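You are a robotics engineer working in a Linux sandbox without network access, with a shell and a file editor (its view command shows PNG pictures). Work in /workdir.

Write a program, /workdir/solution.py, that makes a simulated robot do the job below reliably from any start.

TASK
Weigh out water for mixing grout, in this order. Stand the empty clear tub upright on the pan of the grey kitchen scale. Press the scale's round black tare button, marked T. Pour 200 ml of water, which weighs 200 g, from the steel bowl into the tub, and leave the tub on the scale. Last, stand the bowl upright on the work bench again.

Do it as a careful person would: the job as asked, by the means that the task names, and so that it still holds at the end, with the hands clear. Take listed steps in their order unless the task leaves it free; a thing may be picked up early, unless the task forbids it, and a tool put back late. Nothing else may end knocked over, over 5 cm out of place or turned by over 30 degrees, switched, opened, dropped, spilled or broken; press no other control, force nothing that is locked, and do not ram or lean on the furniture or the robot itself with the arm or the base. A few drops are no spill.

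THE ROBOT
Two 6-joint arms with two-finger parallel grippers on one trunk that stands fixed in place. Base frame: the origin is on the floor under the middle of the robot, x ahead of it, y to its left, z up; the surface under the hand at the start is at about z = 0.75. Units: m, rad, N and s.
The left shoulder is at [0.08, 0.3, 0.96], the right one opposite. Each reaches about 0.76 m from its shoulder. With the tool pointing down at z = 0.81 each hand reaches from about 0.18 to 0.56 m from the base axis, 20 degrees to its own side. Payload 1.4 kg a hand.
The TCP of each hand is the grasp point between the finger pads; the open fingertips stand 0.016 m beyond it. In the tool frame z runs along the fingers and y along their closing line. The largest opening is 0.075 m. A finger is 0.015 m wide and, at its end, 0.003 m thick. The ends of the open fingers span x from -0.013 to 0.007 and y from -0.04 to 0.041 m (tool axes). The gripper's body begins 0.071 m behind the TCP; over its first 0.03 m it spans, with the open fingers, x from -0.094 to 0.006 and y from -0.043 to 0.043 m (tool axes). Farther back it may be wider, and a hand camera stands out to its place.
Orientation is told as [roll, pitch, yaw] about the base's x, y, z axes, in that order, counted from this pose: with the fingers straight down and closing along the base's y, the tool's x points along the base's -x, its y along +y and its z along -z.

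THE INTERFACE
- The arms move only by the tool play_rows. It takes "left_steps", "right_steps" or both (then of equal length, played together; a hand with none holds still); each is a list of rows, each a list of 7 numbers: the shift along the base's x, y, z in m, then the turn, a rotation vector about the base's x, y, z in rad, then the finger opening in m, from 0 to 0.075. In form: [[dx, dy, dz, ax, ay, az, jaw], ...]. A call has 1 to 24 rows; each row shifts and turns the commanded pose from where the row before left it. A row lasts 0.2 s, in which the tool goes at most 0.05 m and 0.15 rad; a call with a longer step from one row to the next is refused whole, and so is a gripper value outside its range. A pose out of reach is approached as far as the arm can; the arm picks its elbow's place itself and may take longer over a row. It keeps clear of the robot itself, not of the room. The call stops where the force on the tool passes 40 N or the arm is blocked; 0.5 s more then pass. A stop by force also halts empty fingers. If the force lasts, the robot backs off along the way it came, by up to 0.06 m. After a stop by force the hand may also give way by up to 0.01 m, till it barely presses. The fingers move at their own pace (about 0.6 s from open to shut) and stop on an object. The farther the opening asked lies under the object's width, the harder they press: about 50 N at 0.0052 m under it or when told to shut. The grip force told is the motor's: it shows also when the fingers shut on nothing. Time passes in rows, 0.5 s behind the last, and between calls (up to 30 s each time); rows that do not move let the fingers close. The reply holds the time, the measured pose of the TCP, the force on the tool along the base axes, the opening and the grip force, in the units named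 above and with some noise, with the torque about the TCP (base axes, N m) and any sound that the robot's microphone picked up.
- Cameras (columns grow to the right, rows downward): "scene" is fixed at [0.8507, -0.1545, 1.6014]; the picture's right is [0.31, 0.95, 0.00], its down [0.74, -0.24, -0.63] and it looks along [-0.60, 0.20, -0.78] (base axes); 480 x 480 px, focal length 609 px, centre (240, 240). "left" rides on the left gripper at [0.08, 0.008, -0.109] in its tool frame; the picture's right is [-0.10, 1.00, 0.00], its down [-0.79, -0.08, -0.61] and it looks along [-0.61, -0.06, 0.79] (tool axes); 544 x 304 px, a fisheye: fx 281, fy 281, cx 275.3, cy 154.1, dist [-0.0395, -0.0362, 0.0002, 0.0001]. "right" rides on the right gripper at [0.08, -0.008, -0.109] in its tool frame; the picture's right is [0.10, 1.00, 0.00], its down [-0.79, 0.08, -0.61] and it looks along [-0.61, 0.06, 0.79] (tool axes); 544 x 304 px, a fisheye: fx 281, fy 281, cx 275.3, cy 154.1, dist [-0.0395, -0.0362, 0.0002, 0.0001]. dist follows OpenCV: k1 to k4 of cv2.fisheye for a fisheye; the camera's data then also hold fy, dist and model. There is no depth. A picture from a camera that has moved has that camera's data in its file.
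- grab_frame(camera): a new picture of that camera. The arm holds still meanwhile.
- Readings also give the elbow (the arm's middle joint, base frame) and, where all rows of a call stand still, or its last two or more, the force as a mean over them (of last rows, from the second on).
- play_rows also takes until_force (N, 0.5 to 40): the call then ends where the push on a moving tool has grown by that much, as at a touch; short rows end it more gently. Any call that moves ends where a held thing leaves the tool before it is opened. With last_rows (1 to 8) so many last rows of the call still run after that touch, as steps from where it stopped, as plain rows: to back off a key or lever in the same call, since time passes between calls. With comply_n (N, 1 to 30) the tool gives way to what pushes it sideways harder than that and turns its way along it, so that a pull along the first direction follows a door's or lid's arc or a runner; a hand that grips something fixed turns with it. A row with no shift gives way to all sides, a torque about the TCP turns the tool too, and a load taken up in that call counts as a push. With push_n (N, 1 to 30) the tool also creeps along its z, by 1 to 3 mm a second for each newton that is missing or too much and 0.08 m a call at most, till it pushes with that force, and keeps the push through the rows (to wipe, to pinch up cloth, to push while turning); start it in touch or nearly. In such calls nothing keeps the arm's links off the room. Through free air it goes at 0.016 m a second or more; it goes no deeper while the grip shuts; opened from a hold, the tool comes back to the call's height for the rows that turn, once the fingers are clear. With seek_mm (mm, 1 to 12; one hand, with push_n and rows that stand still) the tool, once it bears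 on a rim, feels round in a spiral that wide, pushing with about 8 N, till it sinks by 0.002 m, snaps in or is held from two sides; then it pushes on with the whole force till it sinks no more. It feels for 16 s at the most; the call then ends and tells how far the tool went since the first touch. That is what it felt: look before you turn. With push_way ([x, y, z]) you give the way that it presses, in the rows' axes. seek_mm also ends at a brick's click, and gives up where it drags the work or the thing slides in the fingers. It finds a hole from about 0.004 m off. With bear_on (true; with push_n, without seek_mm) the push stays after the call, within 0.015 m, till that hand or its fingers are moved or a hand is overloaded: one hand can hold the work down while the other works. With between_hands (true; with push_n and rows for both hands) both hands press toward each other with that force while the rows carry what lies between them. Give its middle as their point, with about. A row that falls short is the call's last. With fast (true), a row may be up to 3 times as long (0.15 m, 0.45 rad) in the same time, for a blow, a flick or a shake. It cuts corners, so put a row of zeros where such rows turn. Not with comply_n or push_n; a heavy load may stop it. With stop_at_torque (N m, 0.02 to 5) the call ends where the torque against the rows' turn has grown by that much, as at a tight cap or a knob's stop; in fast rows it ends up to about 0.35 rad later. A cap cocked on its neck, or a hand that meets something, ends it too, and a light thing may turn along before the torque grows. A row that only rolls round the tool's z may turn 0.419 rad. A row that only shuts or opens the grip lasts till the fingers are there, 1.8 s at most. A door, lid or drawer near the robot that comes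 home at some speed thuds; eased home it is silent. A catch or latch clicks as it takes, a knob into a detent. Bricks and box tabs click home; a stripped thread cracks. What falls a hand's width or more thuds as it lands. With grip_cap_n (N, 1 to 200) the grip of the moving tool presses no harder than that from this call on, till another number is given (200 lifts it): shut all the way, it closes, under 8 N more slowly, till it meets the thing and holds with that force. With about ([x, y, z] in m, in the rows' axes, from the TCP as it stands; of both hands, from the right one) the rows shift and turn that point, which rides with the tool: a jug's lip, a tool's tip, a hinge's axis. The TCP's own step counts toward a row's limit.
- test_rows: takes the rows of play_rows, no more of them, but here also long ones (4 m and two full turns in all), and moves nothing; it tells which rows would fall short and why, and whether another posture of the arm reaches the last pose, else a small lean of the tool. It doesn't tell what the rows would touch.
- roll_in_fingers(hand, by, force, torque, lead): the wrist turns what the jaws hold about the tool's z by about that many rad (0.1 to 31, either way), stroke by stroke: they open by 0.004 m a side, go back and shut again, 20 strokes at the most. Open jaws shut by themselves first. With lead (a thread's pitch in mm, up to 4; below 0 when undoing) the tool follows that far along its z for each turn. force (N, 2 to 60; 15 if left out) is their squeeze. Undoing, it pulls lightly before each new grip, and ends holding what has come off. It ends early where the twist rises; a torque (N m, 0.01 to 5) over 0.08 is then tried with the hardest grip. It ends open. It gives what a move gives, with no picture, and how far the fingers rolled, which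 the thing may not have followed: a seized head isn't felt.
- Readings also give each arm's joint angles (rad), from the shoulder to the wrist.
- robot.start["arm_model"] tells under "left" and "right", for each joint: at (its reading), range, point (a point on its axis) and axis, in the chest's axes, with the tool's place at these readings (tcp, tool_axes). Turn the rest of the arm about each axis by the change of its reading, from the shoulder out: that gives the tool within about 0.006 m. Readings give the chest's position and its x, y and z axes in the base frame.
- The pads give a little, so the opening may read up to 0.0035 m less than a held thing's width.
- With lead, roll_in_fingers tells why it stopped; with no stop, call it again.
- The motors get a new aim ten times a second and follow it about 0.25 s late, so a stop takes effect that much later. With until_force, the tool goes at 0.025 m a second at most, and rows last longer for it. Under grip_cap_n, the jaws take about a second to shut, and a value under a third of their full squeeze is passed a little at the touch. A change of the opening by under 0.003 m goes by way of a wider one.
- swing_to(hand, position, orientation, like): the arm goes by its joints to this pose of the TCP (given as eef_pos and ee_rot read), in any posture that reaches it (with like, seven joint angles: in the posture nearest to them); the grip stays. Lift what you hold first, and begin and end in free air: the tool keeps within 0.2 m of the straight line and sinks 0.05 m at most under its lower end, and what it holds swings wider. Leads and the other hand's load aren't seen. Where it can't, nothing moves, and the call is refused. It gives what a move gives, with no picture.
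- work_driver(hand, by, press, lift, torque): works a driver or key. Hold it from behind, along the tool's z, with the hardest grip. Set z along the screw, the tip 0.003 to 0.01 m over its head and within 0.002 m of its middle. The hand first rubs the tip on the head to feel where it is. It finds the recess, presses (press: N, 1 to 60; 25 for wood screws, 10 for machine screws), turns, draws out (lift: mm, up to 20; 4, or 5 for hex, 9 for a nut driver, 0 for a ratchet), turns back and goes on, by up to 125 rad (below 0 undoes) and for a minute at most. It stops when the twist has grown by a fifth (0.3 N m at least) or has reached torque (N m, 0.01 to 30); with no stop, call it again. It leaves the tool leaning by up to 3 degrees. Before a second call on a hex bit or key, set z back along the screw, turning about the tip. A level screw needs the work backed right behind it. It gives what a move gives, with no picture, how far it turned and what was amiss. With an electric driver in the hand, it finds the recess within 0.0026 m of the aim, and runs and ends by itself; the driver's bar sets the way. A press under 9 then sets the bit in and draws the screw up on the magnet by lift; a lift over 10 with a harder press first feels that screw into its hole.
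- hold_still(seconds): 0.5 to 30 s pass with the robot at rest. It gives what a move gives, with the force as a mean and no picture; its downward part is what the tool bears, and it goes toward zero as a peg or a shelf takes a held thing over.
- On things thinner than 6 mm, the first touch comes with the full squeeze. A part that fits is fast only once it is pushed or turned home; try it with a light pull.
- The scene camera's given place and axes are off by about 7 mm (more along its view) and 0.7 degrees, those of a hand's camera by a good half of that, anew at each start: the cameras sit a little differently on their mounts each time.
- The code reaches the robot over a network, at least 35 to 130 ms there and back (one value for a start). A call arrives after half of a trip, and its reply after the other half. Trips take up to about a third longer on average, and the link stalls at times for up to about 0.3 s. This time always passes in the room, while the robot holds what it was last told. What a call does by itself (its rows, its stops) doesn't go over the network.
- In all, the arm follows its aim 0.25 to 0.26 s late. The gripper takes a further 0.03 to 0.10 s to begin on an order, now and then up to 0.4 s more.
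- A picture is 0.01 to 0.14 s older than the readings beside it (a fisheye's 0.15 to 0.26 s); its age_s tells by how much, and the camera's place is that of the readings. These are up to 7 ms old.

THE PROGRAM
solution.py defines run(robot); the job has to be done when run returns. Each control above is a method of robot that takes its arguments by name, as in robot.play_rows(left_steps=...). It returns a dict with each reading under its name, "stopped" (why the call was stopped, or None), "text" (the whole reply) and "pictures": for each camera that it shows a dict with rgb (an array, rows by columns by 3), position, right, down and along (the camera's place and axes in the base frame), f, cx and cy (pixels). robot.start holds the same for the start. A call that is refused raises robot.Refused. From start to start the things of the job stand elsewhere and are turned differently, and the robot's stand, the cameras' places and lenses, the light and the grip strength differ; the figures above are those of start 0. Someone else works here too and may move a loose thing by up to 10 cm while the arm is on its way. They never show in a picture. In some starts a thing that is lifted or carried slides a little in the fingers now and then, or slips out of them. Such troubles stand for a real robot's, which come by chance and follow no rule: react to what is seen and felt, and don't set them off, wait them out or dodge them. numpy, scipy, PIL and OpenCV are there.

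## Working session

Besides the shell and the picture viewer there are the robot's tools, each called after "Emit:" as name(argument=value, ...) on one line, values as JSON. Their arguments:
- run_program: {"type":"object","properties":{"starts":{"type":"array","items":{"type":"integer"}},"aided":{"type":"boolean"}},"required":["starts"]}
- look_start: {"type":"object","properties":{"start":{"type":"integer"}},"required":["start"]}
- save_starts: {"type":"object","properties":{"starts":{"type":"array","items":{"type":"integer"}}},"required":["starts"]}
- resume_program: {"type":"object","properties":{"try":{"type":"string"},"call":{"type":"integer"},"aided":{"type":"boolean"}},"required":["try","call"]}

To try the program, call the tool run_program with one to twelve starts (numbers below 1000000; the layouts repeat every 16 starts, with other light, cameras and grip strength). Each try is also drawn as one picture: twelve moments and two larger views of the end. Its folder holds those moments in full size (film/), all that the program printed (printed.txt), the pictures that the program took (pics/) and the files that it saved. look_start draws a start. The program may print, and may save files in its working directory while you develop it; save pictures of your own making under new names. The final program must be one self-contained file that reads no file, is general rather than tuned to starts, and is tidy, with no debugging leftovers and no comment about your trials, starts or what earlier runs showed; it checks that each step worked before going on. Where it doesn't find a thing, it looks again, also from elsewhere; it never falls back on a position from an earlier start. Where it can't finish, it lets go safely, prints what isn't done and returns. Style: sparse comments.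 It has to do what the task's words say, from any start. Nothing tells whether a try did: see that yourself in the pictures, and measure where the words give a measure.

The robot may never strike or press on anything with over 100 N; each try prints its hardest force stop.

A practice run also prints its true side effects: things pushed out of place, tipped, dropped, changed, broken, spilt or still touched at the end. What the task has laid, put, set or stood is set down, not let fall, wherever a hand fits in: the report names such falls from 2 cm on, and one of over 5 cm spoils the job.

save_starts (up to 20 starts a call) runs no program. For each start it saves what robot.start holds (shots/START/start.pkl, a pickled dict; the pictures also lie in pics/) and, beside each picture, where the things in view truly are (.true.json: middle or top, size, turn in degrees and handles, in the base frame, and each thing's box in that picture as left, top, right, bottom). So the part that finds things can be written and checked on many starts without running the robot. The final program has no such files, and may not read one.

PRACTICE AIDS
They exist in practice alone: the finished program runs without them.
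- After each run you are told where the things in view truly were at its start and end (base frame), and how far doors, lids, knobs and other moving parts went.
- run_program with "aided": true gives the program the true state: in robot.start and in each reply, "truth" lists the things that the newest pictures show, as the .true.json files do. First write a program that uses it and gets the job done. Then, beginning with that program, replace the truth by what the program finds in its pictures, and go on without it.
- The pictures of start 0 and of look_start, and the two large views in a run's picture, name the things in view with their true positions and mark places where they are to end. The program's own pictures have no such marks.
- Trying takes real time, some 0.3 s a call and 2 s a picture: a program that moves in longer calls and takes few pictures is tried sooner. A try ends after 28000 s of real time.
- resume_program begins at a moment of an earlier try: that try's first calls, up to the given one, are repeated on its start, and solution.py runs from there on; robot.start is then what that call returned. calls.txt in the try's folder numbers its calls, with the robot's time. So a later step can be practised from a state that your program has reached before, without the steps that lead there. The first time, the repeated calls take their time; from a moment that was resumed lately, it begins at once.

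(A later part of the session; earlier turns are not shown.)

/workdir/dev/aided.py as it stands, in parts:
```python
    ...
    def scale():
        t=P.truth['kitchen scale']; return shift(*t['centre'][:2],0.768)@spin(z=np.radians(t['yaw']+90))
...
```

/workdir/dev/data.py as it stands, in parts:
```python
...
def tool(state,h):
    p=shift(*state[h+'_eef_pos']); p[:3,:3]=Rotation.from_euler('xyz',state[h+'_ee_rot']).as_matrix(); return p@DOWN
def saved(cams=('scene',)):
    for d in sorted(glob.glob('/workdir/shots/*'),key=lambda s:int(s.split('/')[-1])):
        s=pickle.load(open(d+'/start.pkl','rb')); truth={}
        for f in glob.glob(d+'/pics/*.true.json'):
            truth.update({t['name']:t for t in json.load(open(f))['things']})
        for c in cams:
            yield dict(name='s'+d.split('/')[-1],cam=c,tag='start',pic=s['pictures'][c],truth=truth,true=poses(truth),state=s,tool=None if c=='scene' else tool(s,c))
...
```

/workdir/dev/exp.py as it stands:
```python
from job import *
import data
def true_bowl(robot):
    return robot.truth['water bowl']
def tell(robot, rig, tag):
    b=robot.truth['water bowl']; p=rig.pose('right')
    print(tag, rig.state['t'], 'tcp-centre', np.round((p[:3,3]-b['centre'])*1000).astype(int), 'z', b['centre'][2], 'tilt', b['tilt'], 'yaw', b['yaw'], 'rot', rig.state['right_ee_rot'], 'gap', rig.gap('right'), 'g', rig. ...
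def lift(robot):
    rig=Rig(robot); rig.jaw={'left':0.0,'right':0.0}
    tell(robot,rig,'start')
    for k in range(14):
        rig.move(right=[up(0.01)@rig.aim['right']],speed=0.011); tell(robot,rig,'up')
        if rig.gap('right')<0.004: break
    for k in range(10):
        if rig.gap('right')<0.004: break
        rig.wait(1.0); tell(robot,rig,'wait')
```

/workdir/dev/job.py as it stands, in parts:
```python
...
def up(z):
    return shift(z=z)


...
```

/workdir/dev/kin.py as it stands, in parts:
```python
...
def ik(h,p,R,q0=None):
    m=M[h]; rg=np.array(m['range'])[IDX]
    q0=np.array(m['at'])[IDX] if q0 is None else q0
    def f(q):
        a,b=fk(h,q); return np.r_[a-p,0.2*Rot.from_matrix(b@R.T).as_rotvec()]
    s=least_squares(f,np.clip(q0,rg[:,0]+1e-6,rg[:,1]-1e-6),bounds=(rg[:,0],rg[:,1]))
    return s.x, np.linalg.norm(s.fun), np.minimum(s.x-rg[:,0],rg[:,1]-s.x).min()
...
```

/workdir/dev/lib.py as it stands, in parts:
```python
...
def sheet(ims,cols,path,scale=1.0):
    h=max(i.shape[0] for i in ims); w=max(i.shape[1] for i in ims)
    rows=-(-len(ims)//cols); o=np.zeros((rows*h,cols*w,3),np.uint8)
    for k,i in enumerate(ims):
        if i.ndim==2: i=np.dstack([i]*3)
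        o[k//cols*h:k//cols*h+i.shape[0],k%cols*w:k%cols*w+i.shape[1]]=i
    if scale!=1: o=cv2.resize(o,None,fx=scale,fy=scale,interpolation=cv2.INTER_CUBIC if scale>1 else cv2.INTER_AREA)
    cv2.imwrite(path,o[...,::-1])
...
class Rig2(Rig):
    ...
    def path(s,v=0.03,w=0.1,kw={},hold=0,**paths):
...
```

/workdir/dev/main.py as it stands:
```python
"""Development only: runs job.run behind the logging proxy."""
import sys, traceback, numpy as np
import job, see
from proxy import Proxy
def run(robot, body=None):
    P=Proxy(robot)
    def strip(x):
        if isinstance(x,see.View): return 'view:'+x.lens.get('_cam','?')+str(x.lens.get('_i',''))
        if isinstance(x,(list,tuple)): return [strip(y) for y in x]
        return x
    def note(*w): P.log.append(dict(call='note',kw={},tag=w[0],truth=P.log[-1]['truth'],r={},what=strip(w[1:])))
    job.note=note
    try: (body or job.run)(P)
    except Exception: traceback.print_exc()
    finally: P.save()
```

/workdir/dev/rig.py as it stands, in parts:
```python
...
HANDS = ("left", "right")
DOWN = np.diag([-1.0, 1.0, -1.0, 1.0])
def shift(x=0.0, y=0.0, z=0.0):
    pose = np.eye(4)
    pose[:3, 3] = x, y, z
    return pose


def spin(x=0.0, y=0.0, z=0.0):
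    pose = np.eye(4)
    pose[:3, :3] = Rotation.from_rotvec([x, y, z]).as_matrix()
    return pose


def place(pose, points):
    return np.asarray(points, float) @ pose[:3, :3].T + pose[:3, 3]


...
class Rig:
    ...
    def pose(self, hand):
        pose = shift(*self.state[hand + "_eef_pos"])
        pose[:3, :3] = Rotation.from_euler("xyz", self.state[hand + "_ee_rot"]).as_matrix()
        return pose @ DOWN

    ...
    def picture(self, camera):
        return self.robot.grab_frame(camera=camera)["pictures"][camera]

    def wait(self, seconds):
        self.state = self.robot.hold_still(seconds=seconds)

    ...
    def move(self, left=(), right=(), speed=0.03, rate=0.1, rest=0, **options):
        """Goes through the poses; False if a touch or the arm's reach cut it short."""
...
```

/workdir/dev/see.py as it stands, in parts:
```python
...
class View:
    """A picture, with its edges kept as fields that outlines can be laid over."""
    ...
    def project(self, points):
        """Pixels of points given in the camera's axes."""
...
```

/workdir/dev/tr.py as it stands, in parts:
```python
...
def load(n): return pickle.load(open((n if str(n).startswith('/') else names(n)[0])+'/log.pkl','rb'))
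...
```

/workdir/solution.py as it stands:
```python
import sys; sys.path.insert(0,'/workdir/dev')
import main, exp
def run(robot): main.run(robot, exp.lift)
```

Emit:
resume_program(try="013_start3", call=47, aided=true)

```text
start 3: the program ran to its end; ended at 127 s after 8 calls; force stops 0; side effects: spilled 175 ml or g; something was spilt; picture: runs/014_start3/film.png
truly, at the start (base frame, m): reject tub middle [0.337, 0.205, 0.808], turned 121.0 degrees; kitchen scale pan top [0.438, -0.02, 0.768], turned -90.0 degrees; kitchen scale tare button middle [0.334, -0.075, 0.769], slid to -0.0 (shut 0.0, open 0.002); water bowl middle [0.357, -0.229, 0.795], turned 171.0 degrees; work bench top [0.598, 0.187, 0.75], turned -90.0 degrees; sponge middle [0.565, -0.375, 0.766]; mosaic sample board middle [0.595, -0.205, 0.756], turned -90.0 degrees; marble chip middle [0.515, -0.1, 0.752], turned 120.0 degrees; red cover mould middle [0.668, 0.285, 0.754], turned -90.0 degrees; kitchen scale middle [0.42, -0.02, 0.759], turned -90.0 degrees; marble chip middle [0.725, -0.235, 0.752], turned -20.0 degrees; marble tile middle [0.637, 0.539, 0.756], turned 97.0 degrees; marble tile middle [0.631, 0.59, 0.756], turned 7.0 degrees; marble tile middle [0.688, 0.545, 0.756], turned 97.0 degrees; marble tile middle [0.625, 0.641, 0.756], turned -83.0 degrees; marble tile middle [0.681, 0.596, 0.756], turned 97.0 degrees
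truly, at the end (base frame, m): reject tub middle [0.444, -0.033, 0.826], turned 90.0 degrees; kitchen scale pan top [0.438, -0.02, 0.768], turned -90.0 degrees; kitchen scale tare button middle [0.334, -0.075, 0.769], slid to -0.0 (shut 0.0, open 0.002); water bowl middle [0.342, -0.246, 0.795], turned -50.0 degrees; work bench top [0.598, 0.187, 0.75], turned -90.0 degrees; sponge middle [0.565, -0.375, 0.766]; mosaic sample board middle [0.595, -0.205, 0.756], turned -90.0 degrees; kitchen scale middle [0.42, -0.02, 0.759], turned -90.0 degrees; marble chip middle [0.725, -0.235, 0.752], turned -20.0 degrees; red cover mould middle [0.668, 0.285, 0.754], turned -90.0 degrees
truly, parts that move: kitchen scale tare button slides from 0 (shut) to 2 (open) mm: -0 at the start, -0 to 0.9 on the way, -0 at the end
start 120.5 tcp-centre [ 21 -87  27] z 0.828 tilt 2 yaw 169.0 rot [0.185, -0.618, 0.145] gap 0.0139 g 57.1 Fz -9.2 
up 121.3 tcp-centre [ 21 -87  28] z 0.837 tilt 2 yaw 169.0 rot [0.183, -0.623, 0.145] gap 0.0139 g 56.7 Fz -9.9 
up 122.1 tcp-centre [ 20 -87  27] z 0.848 tilt 2 yaw 169.0 rot [0.183, -0.623, 0.145] gap 0.0139 g 57.1 Fz -10.6 
up 122.8 tcp-centre [ 21 -87  27] z 0.857 tilt 2 yaw 169.0 rot [0.183, -0.621, 0.145] gap 0.0139 g 57.1 Fz -9.7 
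up 123.6 tcp-centre [ 21 -87  28] z 0.865 tilt 2 yaw 169.0 rot [0.183, -0.621, 0.145] gap 0.0139 g 56.8 Fz -9.5 
up 124.4 tcp-centre [ 21 -87  27] z 0.876 tilt 2 yaw 169.0 rot [0.183, -0.621, 0.145] gap 0.0139 g 57.1 Fz -9.5 
up 125.2 tcp-centre [ 20 -86  28] z 0.886 tilt 2 yaw 169.0 rot [0.183, -0.621, 0.145] gap 0.0139 g 56.3 Fz -10.2 
up 126.0 tcp-centre [ 29 -46 126] z 0.81 tilt 31 yaw 161.0 rot [0.229, -0.665, 0.121] gap 0.0301 g 0.1 Fz -3.4 
up 127.1 tcp-centre [ 53 -65 160] z 0.795 tilt 0 yaw -50.0 rot [0.255, -0.707, 0.11] gap 0.0 g 44.3 Fz -0.4 stopped in row 1 (right hand): the held thing left the tool; the commanded pose is now the measured one
```

```bash
cd /workdir/dev; cat kin.py; python3 - <<'E'
from data import *
for s in saved():
    t=s['true']; 
    print(s['name'],'scale',np.round(t['scale'][:2,3],3),'bowl',np.round(t['bowl'][:2,3],3),'rel',np.round((t['bowl']-t['scale'])[:2,3],3),'tub',np.round(t['tub'][:2,3],3),'cam',np.round(s['pic']['position'],2),round(s['pic']['f']))
s=pickle.load(open('/workdir/shots/0/start.pkl','rb')); print(s['arm_model']['left'])
E
```

```text
import pickle, numpy as np
from scipy.spatial.transform import Rotation as Rot
from scipy.optimize import least_squares
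M=pickle.load(open('/workdir/shots/0/start.pkl','rb'))['arm_model']
R0=np.diag([-1.,1,-1])
def ori(r,p,y): return Rot.from_euler('xyz',[r,p,y]).as_matrix()@R0
IDX=[0,1,3,4,5,6]
def fk(h,q,M=M,pts=False):
    m=M[h]; R=np.eye(3); t=np.zeros(3); P=[]
    for k,i in enumerate(IDX):
        a=np.array(m['axis'][i]); a/=np.linalg.norm(a); p=np.array(m['point'][i])
        P.append(R@p+t+[0,0,0.96])
        Ri=Rot.from_rotvec(a*(q[k]-m['at'][i])).as_matrix()
        t=t+R@(p-Ri@p); R=R@Ri
    T=Rot.from_matrix(np.array(m['tool_axes']).T).as_matrix()
    out=(R@np.array(m['tcp'])+t+[0,0,0.96], R@T)
    return out+(P,) if pts else out
def ik(h,p,R,q0=None):
    m=M[h]; rg=np.array(m['range'])[IDX]
    q0=np.array(m['at'])[IDX] if q0 is None else q0
    def f(q):
        a,b=fk(h,q); return np.r_[a-p,0.2*Rot.from_matrix(b@R.T).as_rotvec()]
    s=least_squares(f,np.clip(q0,rg[:,0]+1e-6,rg[:,1]-1e-6),bounds=(rg[:,0],rg[:,1]))
    return s.x, np.linalg.norm(s.fun), np.minimum(s.x-rg[:,0],rg[:,1]-s.x).min()
if __name__=='__main__':
    print(fk('left',[-0.005, 0.438, 1.293, 1.415, 1.564, -0.005]))
    for x in (0.2,0.25,0.3,0.35,0.4,0.45,0.5,0.55):
        o=[]
        for pitch in (0.3,0,-0.2,-0.4,-0.6):
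            zz=[z for z in np.arange(0.78,1.3,0.02) if ik('left',np.array([x,0.25,z]),ori(0,pitch,0))[1]<1e-3]
            o.append('%.2f-%.2f'%(min(zz),max(zz)) if zz else '   none  ')
        print(x,o)
s0 scale [ 0.42 -0.07] bowl [ 0.333 -0.281] rel [-0.087 -0.211] tub [0.352 0.26 ] cam [ 0.85 -0.15  1.6 ] 609
s1 scale [ 0.42 -0.02] bowl [ 0.354 -0.302] rel [-0.066 -0.282] tub [0.35  0.229] cam [0.81 0.3  1.59] 460
s2 scale [ 0.42 -0.02] bowl [ 0.385 -0.295] rel [-0.035 -0.275] tub [0.357 0.291] cam [ 1.01 -0.37  1.38] 469
s3 scale [ 0.42 -0.02] bowl [ 0.357 -0.229] rel [-0.063 -0.209] tub [0.337 0.205] cam [0.81 0.14 1.58] 517
s4 scale [ 0.52 -0.02] bowl [ 0.423 -0.332] rel [-0.097 -0.312] tub [0.455 0.301] cam [ 0.94 -0.51  1.46] 404
s5 scale [ 0.47 -0.07] bowl [ 0.441 -0.415] rel [-0.029 -0.345] tub [0.388 0.177] cam [ 1.43 -0.06  1.6 ] 572
s6 scale [ 0.47 -0.07] bowl [ 0.369 -0.323] rel [-0.101 -0.253] tub [0.399 0.267] cam [ 1.33 -0.82  1.97] 659
s7 scale [ 0.47 -0.07] bowl [ 0.391 -0.335] rel [-0.079 -0.265] tub [0.396 0.247] cam [ 0.98 -0.16  1.57] 459
s8 scale [ 0.42 -0.02] bowl [ 0.367 -0.269] rel [-0.053 -0.249] tub [0.309 0.18 ] cam [ 1.03 -0.2   1.38] 423
s9 scale [ 0.42 -0.07] bowl [ 0.364 -0.355] rel [-0.056 -0.285] tub [0.332 0.146] cam [ 0.78 -0.47  1.59] 453
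s10 scale [ 0.47 -0.02] bowl [ 0.405 -0.262] rel [-0.065 -0.242] tub [0.407 0.198] cam [ 1.07 -0.28  1.33] 434
s11 scale [ 0.42 -0.02] bowl [ 0.379 -0.296] rel [-0.041 -0.276] tub [0.363 0.233] cam [0.94 0.14 1.53] 480
s12 scale [ 0.42 -0.07] bowl [ 0.317 -0.377] rel [-0.103 -0.307] tub [0.338 0.21 ] cam [ 1.09 -0.41  1.82] 650
s13 scale [ 0.42 -0.07] bowl [ 0.336 -0.299] rel [-0.084 -0.229] tub [0.353 0.166] cam [-0.11 -0.43  1.5 ] 439
s14 scale [ 0.47 -0.07] bowl [ 0.388 -0.332] rel [-0.082 -0.262] tub [0.414 0.15 ] cam [ 0.86 -0.62  1.36] 441
s15 scale [ 0.42 -0.02] bowl [ 0.338 -0.282] rel [-0.082 -0.262] tub [0.352 0.193] cam [1.02 0.17 1.34] 448
s16 scale [ 0.42 -0.07] bowl [ 0.333 -0.281] rel [-0.087 -0.211] tub [0.356 0.261] cam [1.08 0.08 1.34] 471
s17 scale [ 0.42 -0.02] bowl [ 0.354 -0.302] rel [-0.066 -0.282] tub [0.35  0.229] cam [ 1.05 -0.09  1.44] 435
s18 scale [ 0.42 -0.02] bowl [ 0.385 -0.295] rel [-0.035 -0.275] tub [0.357 0.291] cam [ 0.89 -0.67  1.82] 637
s19 scale [ 0.42 -0.02] bowl [ 0.357 -0.229] rel [-0.063 -0.209] tub [0.337 0.205] cam [0.8  0.18 1.58] 511
s20 scale [ 0.52 -0.02] bowl [ 0.423 -0.332] rel [-0.097 -0.312] tub [0.454 0.301] cam [ 1.12 -0.36  1.37] 429
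s21 scale [ 0.47 -0.07] bowl [ 0.441 -0.415] rel [-0.029 -0.345] tub [0.388 0.177] cam [ 0.85 -0.61  1.51] 445
s22 scale [ 0.47 -0.07] bowl [ 0.369 -0.323] rel [-0.101 -0.253] tub [0.399 0.267] cam [ 1.21 -0.34  1.77] 659
s23 scale [ 0.47 -0.07] bowl [ 0.391 -0.335] rel [-0.079 -0.265] tub [0.396 0.247] cam [-0.02 -0.85  1.77] 659
s24 scale [ 0.42 -0.02] bowl [ 0.367 -0.269] rel [-0.053 -0.249] tub [0.309 0.18 ] cam [0.92 0.43 1.85] 659
s25 scale [ 0.42 -0.07] bowl [ 0.364 -0.355] rel [-0.056 -0.285] tub [0.332 0.146] cam [ 0.85 -0.5   1.51] 492
s26 scale [ 0.47 -0.02] bowl [ 0.405 -0.262] rel [-0.065 -0.242] tub [0.407 0.198] cam [0.61 0.4  1.6 ] 486
s27 scale [ 0.42 -0.02] bowl [ 0.379 -0.296] rel [-0.041 -0.276] tub [0.363 0.233] cam [ 0.93 -0.46  1.38] 441
s28 scale [ 0.42 -0.07] bowl [ 0.317 -0.377] rel [-0.103 -0.307] tub [0.338 0.21 ] cam [ 0.91 -0.57  1.35] 428
s29 scale [ 0.42 -0.07] bowl [ 0.336 -0.299] rel [-0.084 -0.229] tub [0.353 0.166] cam [0.8  0.38 1.46] 505
s30 scale [ 0.47 -0.07] bowl [ 0.388 -0.332] rel [-0.082 -0.262] tub [0.414 0.15 ] cam [0.88 0.38 1.45] 506
s31 scale [ 0.42 -0.02] bowl [ 0.338 -0.282] rel [-0.082 -0.262] tub [0.352 0.193] cam [0.71 0.3  1.59] 472
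s32 scale [ 0.42 -0.07] bowl [ 0.333 -0.281] rel [-0.087 -0.211] tub [0.351 0.26 ] cam [ 0.87 -0.12  1.59] 603
s33 scale [ 0.42 -0.02] bowl [ 0.354 -0.302] rel [-0.066 -0.282] tub [0.35  0.229] cam [ 1.05 -0.56  1.78] 659
s34 scale [ 0.42 -0.02] bowl [ 0.385 -0.295] rel [-0.035 -0.275] tub [0.357 0.291] cam [ 0.95 -0.43  1.42] 506
s35 scale [ 0.42 -0.02] bowl [ 0.357 -0.229] rel [-0.063 -0.209] tub [0.337 0.205] cam [ 1.04 -0.13  1.32] 454
{'at': [-0.00367, 0.46705, 0.0, 1.627, 1.04179, 1.56434, -0.00524], 'range': [[-2.58309, 3.01942], [-1.53589, 2.05949], [0.0, 0.0], [0.03491, 3.05433], [-1.53589, 1.53589], [0.03491, 3.10669], [-2.05949, 2.05949]], 'point': [[0.06, 0.3, -0.0409], [0.08, 0.3, 0.0], [0.08, 0.3, 0.0], [0.1989, 0.3005, 0.2357], [0.4411, 0.3014, 0.1653], [0.481, 0.3015, 0.0915], [0.4417, 0.3012, 0.056]], 'axis': [[0.0, 0.0, -1.0], [-0.0037, 1.0, 0.0], [0.0, 0.0, 0.0], [-0.0037, 1.0, 0.0], [-0.0037, 1.0, 0.0], [1.0, 0.0037, 0.0057], [-0.0057, 0.0065, 1.0]], 'slides': [False, False, False, False, False, False, False], 'tcp': [0.3984, 0.3004, -0.0753], 'tool_axes': [[-1.0, 0.0016, -0.0057], [0.0017, 1.0, -0.0065], [0.0057, -0.0065, -1.0]]}
```

```bash
cd /workdir/dev; cat > t20.py <<'E'
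from data import *
import kin
def grip(bowl,az,roll,pitch,depth=0.025,hand='left'):
    # az: where on the rim (world azimuth); the left hand has the bowl on its right
    if hand=='left': return shift(*bowl,0.75)@spin(z=az-np.pi/2)@shift(0,0.087,0.09-depth)@spin(x=-roll)@spin(y=pitch)@DOWN
    return shift(*bowl,0.75)@spin(z=az+np.pi/2)@shift(0,-0.087,0.09-depth)@spin(x=roll)@spin(y=pitch)@DOWN
def can(hand,P):
    yaw=-np.arctan2(P[1,3]-(0.3 if hand=='left' else -0.3),P[0,3]-0.06)
    q,e,m=kin.ik(hand,P[:3,3],P[:3,:3],np.array([yaw,0.8,1.6,0.5,1.56,0.0]))
    return e<1e-3,q,m
if __name__=='__main__':
  for bowl in [(0.357,-0.229),(0.333,-0.281),(0.385,-0.295),(0.39,-0.335),(0.423,-0.332),(0.317,-0.377),(0.441,-0.415)]:
    print(bowl)
    for pitch in (-0.3,-0.65,-0.9):
        o=[]
        for az in range(20,200,15):
            ok,q,m=can('left',grip(bowl,np.radians(az),0.3,pitch)); o.append('%3d:%s'%(az,'%.2f'%m if ok else ' -- '))
        print('  ',pitch,*o)
E
python3 t20.py
```

```text
(0.357, -0.229)
   -0.3  20: --   35: --   50: --   65:0.75  80:0.92  95:0.98 110:0.68 125:0.34 140: --  155: --  170: --  185: -- 
   -0.65  20: --   35:0.92  50:1.15  65:1.25  80:1.24  95:0.94 110:0.57 125:0.16 140: --  155: --  170: --  185: -- 
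   -0.9  20:0.97  35:1.14  50:1.25  65:1.25  80:1.03  95:0.79 110:0.47 125: --  140: --  155: --  170: --  185: -- 
(0.333, -0.281)
   -0.3  20: --   35: --   50: --   65:0.31  80:0.79  95:0.84 110:0.59 125:0.25 140: --  155: --  170: --  185: -- 
   -0.65  20: --   35:0.60  50:1.04  65:1.14  80:1.16  95:0.84 110:0.47 125:0.06 140: --  155: --  170: --  185: -- 
   -0.9  20:0.81  35:1.05  50:1.16  65:1.22  80:0.96  95:0.74 110:0.35 125: --  140: --  155: --  170: --  185: -- 
(0.385, -0.295)
   -0.3  20: --   35: --   50: --   65: --   80: --   95:0.53 110:0.60 125:0.33 140: --  155: --  170: --  185: -- 
   -0.65  20: --   35: --   50:0.42  65:0.89  80:1.03  95:0.92 110:0.57 125: --  140: --  155: --  170: --  185: -- 
   -0.9  20: --   35:0.77  50:1.00  65:1.08  80:1.01  95:0.79 110:0.49 125: --  140: --  155: --  170: --  185: -- 
(0.39, -0.335)
   -0.3  20: --   35: --   50: --   65: --   80: --   95: --  110: --  125: --  140: --  155: --  170: --  185: -- 
   -0.65  20: --   35: --   50: --   65: --   80:0.52  95:0.36 110: --  125: --  140: --  155: --  170: --  185: -- 
   -0.9  20: --   35: --   50:0.73  65:0.92  80:0.94  95:0.71 110: --  125: --  140: --  155: --  170: --  185: -- 
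(0.423, -0.332)
   -0.3  20: --   35: --   50: --   65: --   80: --   95: --  110: --  125: --  140: --  155: --  170: --  185: -- 
   -0.65  20: --   35: --   50: --   65: --   80: --   95: --  110: --  125: --  140: --  155: --  170: --  185: -- 
   -0.9  20: --   35: --   50:0.30  65:0.78  80:0.82  95:0.56 110: --  125: --  140: --  155: --  170: --  185: -- 
(0.317, -0.377)
   -0.3  20: --   35: --   50: --   65: --   80: --   95: --  110: --  125: --  140: --  155: --  170: --  185: -- 
   -0.65  20: --   35: --   50: --   65: --   80: --   95: --  110: --  125: --  140: --  155: --  170: --  185: -- 
   -0.9  20: --   35: --   50:0.75  65:0.89  80:0.79  95: --  110: --  125: --  140: --  155: --  170: --  185: -- 
(0.441, -0.415)
   -0.3  20: --   35: --   50: --   65: --   80: --   95: --  110: --  125: --  140: --  155: --  170: --  185: -- 
   -0.65  20: --   35: --   50: --   65: --   80: --   95: --  110: --  125: --  140: --  155: --  170: --  185: -- 
   -0.9  20: --   35: --   50: --   65: --   80: --   95: --  110: --  125: --  140: --  155: --  170: --  185: -- 
```

```bash
cd /workdir/dev; cat >> exp.py <<'E'
def tell2(robot, rig, tag):
    b=robot.truth['water bowl']
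    print(tag, rig.state['t'], b['centre'], 'tilt', b['tilt'], *[(h[0], np.round((rig.pose(h)[:3,3]-b['centre'])*1000).astype(int).tolist(), rig.gap(h), rig.state[h+'_gripper_force'], rig.state[h+'_contact_force']) for h in HANDS], rig.state['stopped'] or '')
def two(robot):
    rig=Rig(robot); rig.jaw={'left':0.05,'right':0.0}
    b=robot.truth['water bowl']['centre']; B=shift(b[0],b[1],0.75)
    def near(az,pitch): return B@spin(z=az+np.pi/2)@shift(0,-0.087,0.065)@spin(x=0.25)@spin(y=pitch)@DOWN
    for az,pitch in ((175,-0.65),(165,-0.65),(150,-0.65),(185,-0.65),(165,-0.9)):
        G=near(np.radians(az),pitch)
        way=[shift(0.3,0.0,1.0)@spin(z=-0.9)@spin(y=-0.3)@DOWN, up(0.1)@G]
        rows,_=rig.rows('left',way+[G,up(0.16)@G],9,9); txt=robot.test_rows(left_steps=rows)['text']; print(az,pitch,txt[:200])
        if 'would fall short' not in txt: break
    else: return
    rig.move(left=way,rest=1); tell2(robot,rig,'above')
    rig.move(left=[G],speed=0.01,rest=1); tell2(robot,rig,'at')
    for c in ('scene','left','right'): rig.picture(c)
    rig.grip('left',0.0); tell2(robot,rig,'shut')
    for k in range(18):
        rig.move(**{h:[up(0.01)@rig.aim[h]] for h in HANDS},speed=0.011); tell2(robot,rig,'up')
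        if max(map(rig.gap,HANDS))<0.004: return
    for c in ('scene','left','right'): rig.picture(c)
    for k in range(3):
        rig.wait(1.5); tell2(robot,rig,'wait')
    rig.move(**{h:[shift(0.05,0.05,0)@rig.aim[h]] for h in HANDS},speed=0.011); tell2(robot,rig,'carried')
    rig.move(**{h:[shift(-0.05,-0.05,0)@rig.aim[h]] for h in HANDS},speed=0.011); tell2(robot,rig,'carried')
    rig.move(**{h:[up(-0.18)@rig.aim[h]] for h in HANDS},speed=0.011); tell2(robot,rig,'down')
E
sed -i 's/exp.lift/exp.two/' /workdir/solution.py
```

```text
(no output)
```

Emit:
resume_program(try="013_start3", call=45, aided=true)

```text
start 3: the program ran to its end; ended at 154 s after 34 calls; force stops 0; side effects: water bowl is still touched; picture: runs/015_start3/film.png
truly, at the start (base frame, m): reject tub middle [0.337, 0.205, 0.808], turned 121.0 degrees; kitchen scale pan top [0.438, -0.02, 0.768], turned -90.0 degrees; kitchen scale tare button middle [0.334, -0.075, 0.769], slid to -0.0 (shut 0.0, open 0.002); water bowl middle [0.357, -0.229, 0.795], turned 171.0 degrees; work bench top [0.598, 0.187, 0.75], turned -90.0 degrees; sponge middle [0.565, -0.375, 0.766]; mosaic sample board middle [0.595, -0.205, 0.756], turned -90.0 degrees; marble chip middle [0.515, -0.1, 0.752], turned 120.0 degrees; red cover mould middle [0.668, 0.285, 0.754], turned -90.0 degrees; kitchen scale middle [0.42, -0.02, 0.759], turned -90.0 degrees; marble chip middle [0.725, -0.235, 0.752], turned -20.0 degrees; marble tile middle [0.637, 0.539, 0.756], turned 97.0 degrees; marble tile middle [0.631, 0.59, 0.756], turned 7.0 degrees; marble tile middle [0.688, 0.545, 0.756], turned 97.0 degrees; marble tile middle [0.625, 0.641, 0.756], turned -83.0 degrees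; marble tile middle [0.681, 0.596, 0.756], turned 97.0 degrees
truly, at the end (base frame, m): reject tub middle [0.444, -0.033, 0.826], turned 90.0 degrees; kitchen scale pan top [0.438, -0.02, 0.768], turned -90.0 degrees; kitchen scale tare button middle [0.334, -0.075, 0.769], slid to -0.0 (shut 0.0, open 0.002); water bowl middle [0.361, -0.22, 0.796], turned 170.0 degrees; work bench top [0.598, 0.187, 0.75], turned -90.0 degrees; sponge middle [0.565, -0.375, 0.766]; kitchen scale middle [0.42, -0.02, 0.759], turned -90.0 degrees; mosaic sample board middle [0.595, -0.205, 0.756], turned -90.0 degrees; marble chip middle [0.725, -0.235, 0.752], turned -20.0 degrees
truly, parts that move: kitchen scale tare button slides from 0 (shut) to 2 (open) mm: -0 at the start, -0 to 0.9 on the way, -0 at the end
-0.23, 0.854] tilt 3 ('l', [-88, 9, 26], 0.0138, 57.3, [0.3, -1.6, -3.9]) ('r', [18, -89, 27], 0.014, 56.5, [-1.0, 1.7, -7.9]) 
up 132.3 [0.351, -0.23, 0.864] tilt 3 ('l', [-89, 9, 26], 0.0138, 57.1, [1.0, -1.1, -3.7]) ('r', [18, -88, 27], 0.014, 56.7, [-1.2, 1.3, -8.0]) 
up 133.1 [0.351, -0.23, 0.873] tilt 3 ('l', [-89, 9, 26], 0.0138, 56.7, [1.2, -3.6, -3.7]) ('r', [18, -88, 27], 0.014, 56.4, [-2.3, 0.8, -9.9]) 
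up 133.9 [0.352, -0.231, 0.882] tilt 3 ('l', [-90, 10, 27], 0.0138, 56.9, [3.4, -7.2, -3.9]) ('r', [17, -87, 27], 0.0138, 57.2, [-0.5, 0.0, -7.8]) 
up 134.7 [0.349, -0.223, 0.887] tilt 4 ('l', [-88, 8, 28], 0.0138, 57.1, [0.9, -0.5, -4.7]) ('r', [20, -91, 35], 0.0154, 1.6, [-3.2, 0.6, -4.1]) 
up 135.4 [0.35, -0.222, 0.892] tilt 3 ('l', [-89, 11, 28], 0.0132, 56.4, [-1.5, 6.0, -7.9]) ('r', [17, -89, 40], 0.0084, 56.9, [-0.1, 0.3, -4.5]) 
up 136.2 [0.35, -0.222, 0.902] tilt 3 ('l', [-88, 10, 28], 0.0131, 57.1, [-2.1, 6.1, -6.4]) ('r', [18, -90, 40], 0.0084, 57.0, [-0.2, 0.4, -4.7]) 
up 137.0 [0.351, -0.223, 0.912] tilt 3 ('l', [-89, 12, 28], 0.0131, 57.0, [-2.5, 6.6, -7.5]) ('r', [17, -89, 40], 0.0084, 57.1, [0.5, 0.3, -4.9]) 
up 137.8 [0.351, -0.223, 0.923] tilt 3 ('l', [-89, 12, 27], 0.0131, 56.4, [-3.4, 8.1, -7.5]) ('r', [16, -89, 40], 0.0084, 56.6, [0.8, -0.3, -4.4]) 
up 138.6 [0.351, -0.223, 0.933] tilt 3 ('l', [-89, 12, 28], 0.0131, 57.6, [-1.5, 5.2, -7.9]) ('r', [16, -88, 41], 0.0083, 57.3, [-0.6, 0.5, -4.2]) 
up 139.3 [0.351, -0.223, 0.943] tilt 3 ('l', [-89, 12, 28], 0.0131, 56.9, [-4.3, 13.0, -8.8]) ('r', [17, -88, 41], 0.0083, 57.1, [-4.2, 0.3, -6.4]) 
wait 141.6 [0.351, -0.223, 0.944] tilt 3 ('l', [-89, 12, 27], 0.0131, 56.8, [-2.4, 7.7, -6.7]) ('r', [17, -88, 40], 0.0083, 56.7, [-1.0, 1.0, -4.2]) 
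wait 143.7 [0.351, -0.223, 0.944] tilt 3 ('l', [-89, 12, 27], 0.0131, 57.0, [-2.1, 7.6, -6.9]) ('r', [17, -88, 41], 0.0083, 56.9, [-1.5, 0.8, -4.4]) 
wait 145.8 [0.351, -0.223, 0.944] tilt 3 ('l', [-89, 12, 27], 0.0131, 57.2, [-2.4, 5.6, -7.1]) ('r', [17, -88, 41], 0.0083, 57.8, [-0.7, 1.3, -4.9]) 
carried 147.8 [0.398, -0.181, 0.939] tilt 3 ('l', [-86, 15, 28], 0.0131, 56.7, [3.7, -6.2, -1.3]) ('r', [15, -85, 44], 0.008, 57.5, [-6.4, -0.8, -6.6]) 
carried 149.8 [0.354, -0.225, 0.943] tilt 3 ('l', [-89, 14, 28], 0.0131, 57.5, [-2.1, 8.5, -7.8]) ('r', [15, -86, 45], 0.008, 56.2, [1.7, -0.8, -1.0]) 
down 153.7 [0.361, -0.22, 0.796] tilt 2 ('l', [-91, 5, 29], 0.0138, 57.3, [1.0, -1.2, 5.6]) ('r', [24, -85, 40], 0.008, 56.8, [-5.5, -1.8, 13.6])
```

```bash
cd /workdir/dev; cat digits.py | grep -v '^[ .#]*$' | cut -c1-160; cat > t21.py <<'E'
from data import *
from see import *
from lib import sheet
import itertools
ims=[]
box=[(-0.1,0.14),(-0.4,0.4),(0.78,0.85)]
if len(sys.argv)>1: v=list(map(float,sys.argv[1:7])); box=[v[0:2],v[2:4],v[4:6]]
for s in saved():
    if s['name'] not in('s3','s6','s24','s23'): continue
    v=View(s['pic']); im=cv2.resize(s['pic']['rgb'],None,fx=1.5,fy=1.5)
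    C=np.array(list(itertools.product(*box))); u,w=v.project(place(np.linalg.inv(v.pose),C))
    for i in range(8):
        for j in range(i):
            if (C[i]!=C[j]).sum()==1: cv2.line(im,(int(u[i]*1.5),int(w[i]*1.5)),(int(u[j]*1.5),int(w[j]*1.5)),(0,255,0),1)
    ims.append(cv2.convertScaleAbs(im,alpha=1.4))
sheet(ims,2,'/workdir/pics/v.png')
E
python3 t21.py
```

```text
import cv2
import numpy as np
from see import *
FONT = (
    " .+###+.   :##+    :+###+.  :####+.     :##. .+#####:  .+###+. :######+. :####+:  :####+.          ",
    " +#+.+#:  +###+   .##::+#: :##::+#:    :###. .##:...   +#+::+: .::::+##..##:.:#+..##:.+#:          ",
    ".#+. .#+..:.:#+   .+:  .#+..:.  :#+   .++##. .#+.     .#+.  ..      :#: :#+. .#+.:#+  .#+. .+++:++:",
    ":#+  .+#.   :#+        :#+      :#:   ++:+#. .##:::.  :#+....      .#+. .+#. :#+ :#+  .+#..+#+:+##:",
    ":#+  .+#.   :#+       .##:    :+#+.  :+:.+#. .######: :##+##+.     +#:   :####+. :#+. :##.:#+. .+#:",
    ":#+  .+#.   :#+      :##:    .+##+. .+:  +#. .++:.:#+.:##:.:#+.   .#+    :#++++: .+#++###.:#:   +#:",
    ":#+  .+#.   :#+     :##:       .:#+.+#:..+#:.     .+#::#+  .+#.   +#:   :#+. .+#. .:++:++.+#:   :#:",
    ".#+. .++.   :#+    :#+.    ...  .+#.+#######: .   .+#::#+  .+#.  .##.   +#:  .+#:     .++.+#+. .+#:",
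    ".+#: :#+    :#+.  .##:. .  :#+. :#+..:..:+#+.:#+. :#+..+#. :#+.  :#+    :#+. .##..++..:#: :##:.:##:",
    " :##+#+. .:+###++::######+..+#####:      +#. .+##+##:  :##+##:   :#:    .+#++##: .+####+. .:##++##:",
    "  :++:.  .:++++++..:::::+:. .:++:.       ::.  .:++:.    .:+:.    :+:     .:++:.   .:++:.   .::..+#:",
    "                                                                                           .:. .+#:",
    "                                                                                          .+#+:+#+ ",
    "                                                                                           .:+++:. ",
)
LEGIBLE = 0.87
INK = np.pad(np.float32([[" .:+#".index(dot) for dot in row] for row in FONT]), ((1, 1), (0, 0)))
GLYPHS = [cv2.resize(cell, (18, 32)) for cell in np.hsplit(INK, 11)]
def read_display(view, scale):
    """How clearly the display shows a number (1 at best), and that number."""
    readings = []
    for minus, count in ((0, 1), (0, 2), (0, 3), (11, 1), (11, 2), (11, 3)):
        width = minus + 18 * count + 29
        pitch = min(0.000667, 0.0517 / width)
        across, down = np.meshgrid(np.arange(-48, 49) * pitch, np.arange(-20, 20) * pitch)
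        grey = view.sample(view.rgb, scale @ DISPLAY, np.dstack([-down, -across, 0 * down])).mean(2)
        paper = cv2.blur(cv2.morphologyEx(grey, cv2.MORPH_CLOSE, np.ones((11, 11))), (7, 7))
        ink = (1 - grey / np.maximum(paper, 1)) * (np.abs(across) < 0.0285) * (np.abs(down) < 0.0108)
        ink = np.pad(ink, ((0, 0), (4, 4))).astype(np.float32)
        maps = np.array([cv2.matchTemplate(ink, glyph, cv2.TM_CCOEFF_NORMED) for glyph in GLYPHS])
        left = (97 - width) // 2
        cells = [left + minus + 18 * k for k in range(count)]
        unit = left + width - 19
        total = maps[10, :, unit:unit + 9] + sum(maps[:10, :, x:x + 9].max(0) for x in cells)
        dy, dx = np.unravel_index(total.argmax(), total.shape)
        line = np.zeros_like(ink)
        line[dy + 14:dy + 17, left + dx + 1:left + dx + max(minus - 1, 0)] = 4
        line[dy:dy + 32, unit + dx:unit + dx + 18] = GLYPHS[10]
        value, margin = 0, 1.0
        for x in cells:
            near = maps[:10, max(dy - 1, 0):dy + 2, max(x + dx - 1, 0):x + dx + 2].max((1, 2))
            second, digit = np.argsort(near)[-2:]
            line[dy:dy + 32, x + dx:x + dx + 18] = GLYPHS[digit]
            value, margin = 10 * value + int(digit), min(margin, near[digit] - near[second])
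        likeness = cv2.matchTemplate(ink, line, cv2.TM_CCOEFF_NORMED)[0, 0]
        readings.append((float(likeness) - 3 * max(0.04 - float(margin), 0), -value if minus else value))
    return max(readings)
```

View /workdir/pics/v.png

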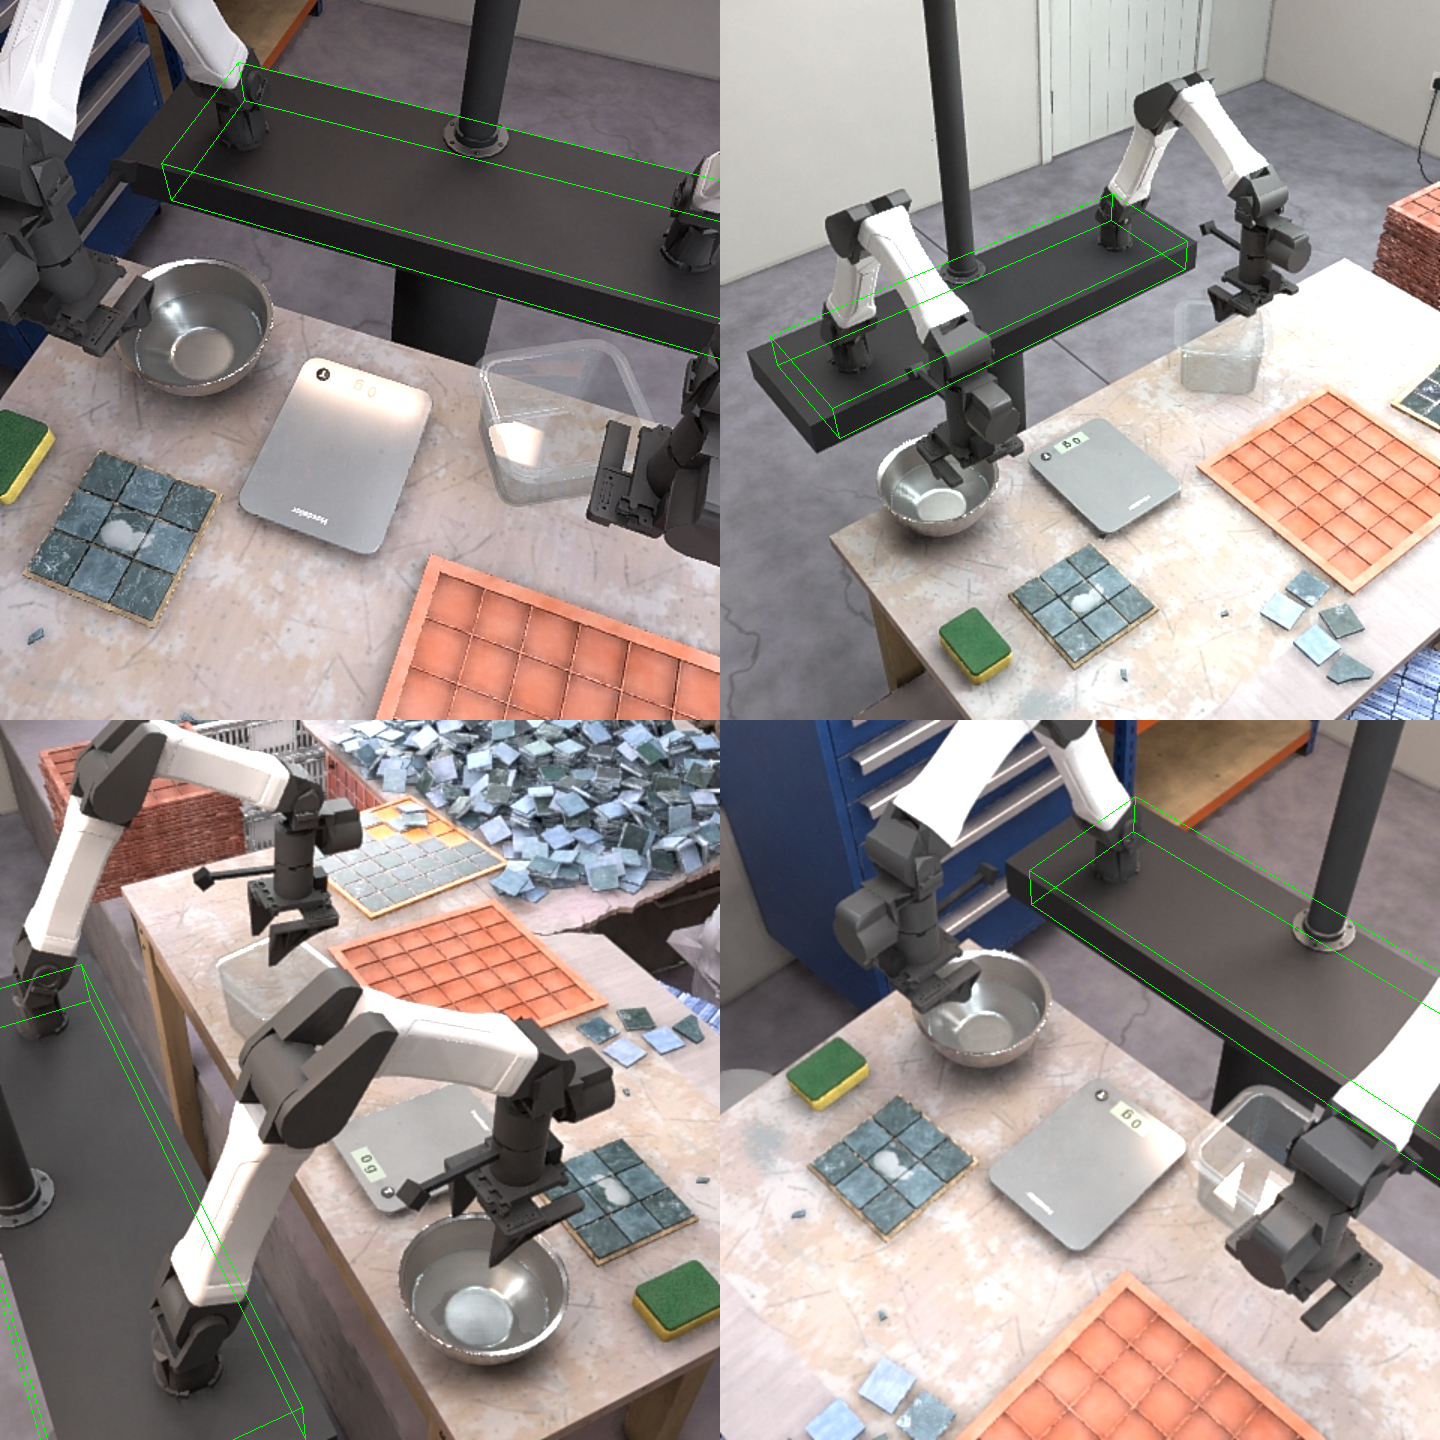

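```bash
cd /workdir/dev; python3 t21.py -0.06 0.18 -0.43 0.43 0.83 0.89; python3 -c "
import cv2; im=cv2.imread('/workdir/pics/v.png'); cv2.imwrite('/workdir/pics/v.png',cv2.resize(im,None,fx=0.6,fy=0.6,interpolation=cv2.INTER_AREA))"; nproc; free -g | head -2
```

```text
2
               total        used        free      shared  buff/cache   available
Mem:               3           0           3           0           0           3
```

View /workdir/pics/v.png

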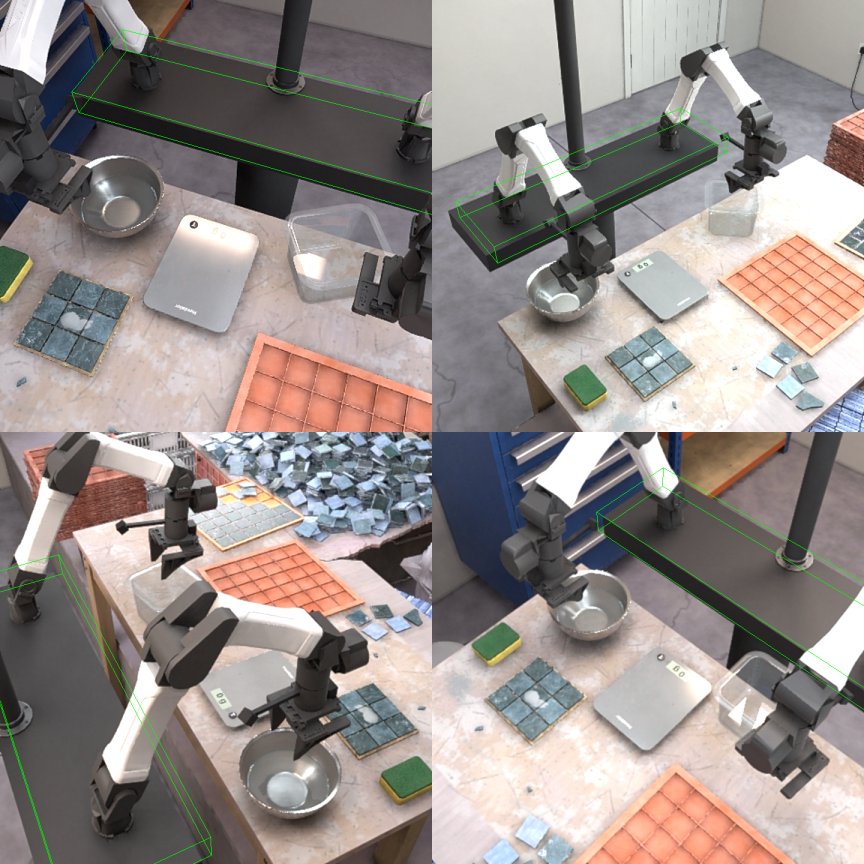

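```bash
cd /workdir/dev; cat > arm.py <<'E'
"""closed-form IK and rough clearances (development only)"""
import sys; sys.path.insert(0,'/workdir/dev')
import numpy as np, itertools
from rig import *
L1,L2,L3=np.hypot(0.1189,0.2357),np.hypot(0.2422,0.0704),0.0738
A1=np.arctan2(0.2357,0.1189)+0.467; A2=np.arctan2(-0.0704,0.2422)+0.467+1.627
RG=np.array([[-2.58,3.02],[-1.536,2.059],[0.035+0.2,3.054],[-1.536,1.536],[0.035,3.107],[-2.059,2.059]])
def ik(hand,P):
    P=np.asarray(P).reshape(-1,4,4); X,Y,Z,T=P[:,:3,0],P[:,:3,1],P[:,:3,2],P[:,:3,3]
    W=T-0.1668*Z-0.043*X; B=np.array([0.06,0.3 if hand=='left' else -0.3,0.96]); d=W-B
    yaw=np.arctan2(d[:,1],d[:,0]); e=np.c_[np.cos(yaw),np.sin(yaw),0*yaw]; n=np.c_[-e[:,1],e[:,0],0*yaw]
    zn=(Z*n).sum(1); u=Z-zn[:,None]*n; u/=np.linalg.norm(u,axis=1)[:,None]
    J4=W-L3*u; S=B+0.02*e; r=((J4-S)*e).sum(1); h=J4[:,2]-0.96; D=np.hypot(r,h)
    c=(D*D-L1*L1-L2*L2)/(2*L1*L2); bend=np.where(c<1,np.arccos(np.clip(c,-1,1)),-(D-L1-L2)*10)
    b=np.maximum(bend,0); a1=np.arctan2(h,r)+np.arctan2(L2*np.sin(b),L1+L2*np.cos(b)); a2=a1-bend
    q2=A1-a1; q3=A2-a2-q2; au=np.arctan2(u[:,2],(u*e).sum(1)); au=np.where(au>np.pi/2,au-2*np.pi,au); q4=(0.467+1.627+1.0418)-(au+np.pi/2)-q2-q3
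    q5=np.pi/2+np.arcsin(zn); a5=np.cross(u,n); q6=np.arctan2((np.cross(a5,-X)*-Z).sum(1),(a5*-X).sum(1))
    q=np.c_[-yaw,q2,q3,q4,q5,q6]; E=S+L1*(np.cos(a1)[:,None]*e+np.sin(a1)[:,None]*[0,0,1])
    return q,np.minimum(q-RG[:,0],RG[:,1]-q).min(1),dict(W=W,J4=J4,E=E,a5=a5)
def hull(g):
    pts=[]
    for s in(1,-1):
        for t in(0,.25,.5,.75,1):
            for x in np.linspace(-0.013-0.081*t,0.007,2+int(t*3)): pts.append((x,s*(g/2+0.003+0.028*t),0.016-0.064*t,0.0))
        for x in(-0.094,-0.044,0.006): pts+=[(x,s*max(0.043,g/2+0.031),-0.07,0.0),(x,s*0.043,-0.1,0.0)]
    pts+=[(-0.094,0,-0.085,0),(-0.043,0,-0.115,0.032),(-0.043,0,-0.167,0.04),(0.08,0,-0.109,0.02),(0.045,0,-0.118,0.01),(0.01,0,-0.125,0.012)]
    return np.array(pts)
def balls(hand,P,g=0.014):
    P=np.asarray(P).reshape(-1,4,4); q,m,k=ik(hand,P); H=hull(g)
    c=np.einsum('nij,kj->nki',P[:,:3,:3],H[:,:3])+P[:,None,:3,3]
    more=[k['W']+0.05*k['a5'],k['J4']]+[k['J4']+(k['E']-k['J4'])*t for t in(.25,.5,.75,1)]
    return np.concatenate([c,np.stack(more,1)],1),np.r_[H[:,3],0.04,0.045,0.03,0.03,0.035,0.045],q,m
def boxd(c,mid,half,rad=0.0):
    d=np.abs(c-mid)-half; xy=np.linalg.norm(np.maximum(d[...,:2]+rad,0),axis=-1)-rad+np.minimum((d[...,:2]+rad).max(-1),0)
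    return np.hypot(np.maximum(xy,0),np.maximum(d[...,2],0))+np.minimum(np.maximum(xy,d[...,2]),0)
def clear(c,r,scale):
    tub=boxd(c,np.array([scale[0]+0.018,scale[1],0.826]),np.array([0.088,0.085,0.058]),0.03)
    bar=np.minimum(boxd(c,np.array([0.05,0,0.838]),np.array([0.12,0.45,0.027])),np.hypot(c[...,0]+0.02,c[...,1])-0.03)
    return (tub-r).min(1),(bar-r).min(1)
def hold(az,chi,lean,roll=0.3,depth=0.025):
    """chi +1: bowl on the hand's left; -1: on its right. Pose told from the bowl's base."""
    return spin(z=az+chi*np.pi/2)@shift(0,-chi*0.087,0.09-depth)@spin(x=chi*roll)@spin(y=-lean)@DOWN
def pouring(scale,psi,tilt,off=(-0.015,0),low=0.05):
    return shift(scale[0]+0.018,scale[1],0.884)@spin(z=psi)@shift(*off,max(low,0.135-0.12*tilt))@spin(y=tilt)@shift(-0.094,0,-0.09)
def camera(hand):
    s=1 if hand=='left' else -1; C=np.eye(4); C[:3]=np.column_stack([(-0.1*s,1,0),(-0.79,-0.08*s,-0.61),(-0.61,-0.06*s,0.79),(0.08,0.008*s,-0.109)]); return C
def sees(hand,P,bowl,scale):
    """margin in px inside the picture, clearance of the sight lines from the bowl, distance"""
    C=P@camera(hand); pts=np.array([(scale[0]-0.086+a,scale[1]+b,0.768) for a in(-0.012,0.012) for b in(-0.03,0.03)])
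    l=place(np.linalg.inv(C),pts); rr=np.hypot(l[:,0],l[:,1]); th=np.arctan2(rr,l[:,2]); th=th*(1-0.0395*th**2-0.0362*th**4); u=281*th*l[:,0]/rr; v=281*th*l[:,1]/rr
    px=min((230-np.abs(u)).min(),(v+154).min(),(-35-v+np.maximum(np.abs(u)-30,0)*0.8).min())
    line=C[:3,3]+(pts-C[:3,3])[:,None]*np.linspace(0,1,40)[:,None]; lb=place(np.linalg.inv(bowl),line.reshape(-1,3))
    d=np.where(lb[:,2]<0.09,np.linalg.norm(lb-[0,0,0.09],axis=1)-0.093,np.hypot(np.maximum(np.hypot(lb[:,0],lb[:,1])-0.094,0),lb[:,2]-0.09)).min()
    return px,d,np.linalg.norm(l.mean(0))
if __name__=='__main__':
    import tr,data
    for x in tr.load('13.24')[::40]:
        if 'right_eef_pos' in x['r']:
            for h in HANDS: print(np.round(ik(h,data.tool(x['r'],h))[0][0],2),np.delete(x['r'][h+'_joint angles'],2))
E
python3 arm.py
```

```text
[ 0.01  0.46  1.63  1.04  1.58 -0.01] [ 0.005  0.466  1.628  1.045  1.58  -0.003]
[0.01 0.46 1.63 1.04 1.58 0.01] [-0.005  0.468  1.628  1.047  1.559 -0.005]
[0.34 0.23 1.61 1.3  1.57 0.35] [0.34  0.234 1.604 1.306 1.567 0.349]
[0.35 0.1  2.36 0.25 1.99 0.46] [-0.346  0.103  2.358  0.258  1.155 -0.457]
[0.34 0.23 1.6  1.3  1.57 0.35] [0.339 0.236 1.6   1.307 1.567 0.346]
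[0.57 0.54 1.88 0.33 2.14 0.66] [-0.567  0.539  1.876  0.339  1.002 -0.656]
[0.34 0.23 1.61 1.3  1.57 0.35] [0.342 0.23  1.607 1.307 1.567 0.346]
[0.64 0.53 1.88 0.38 2.21 0.74] [-0.639  0.529  1.873  0.382  0.929 -0.742]
```

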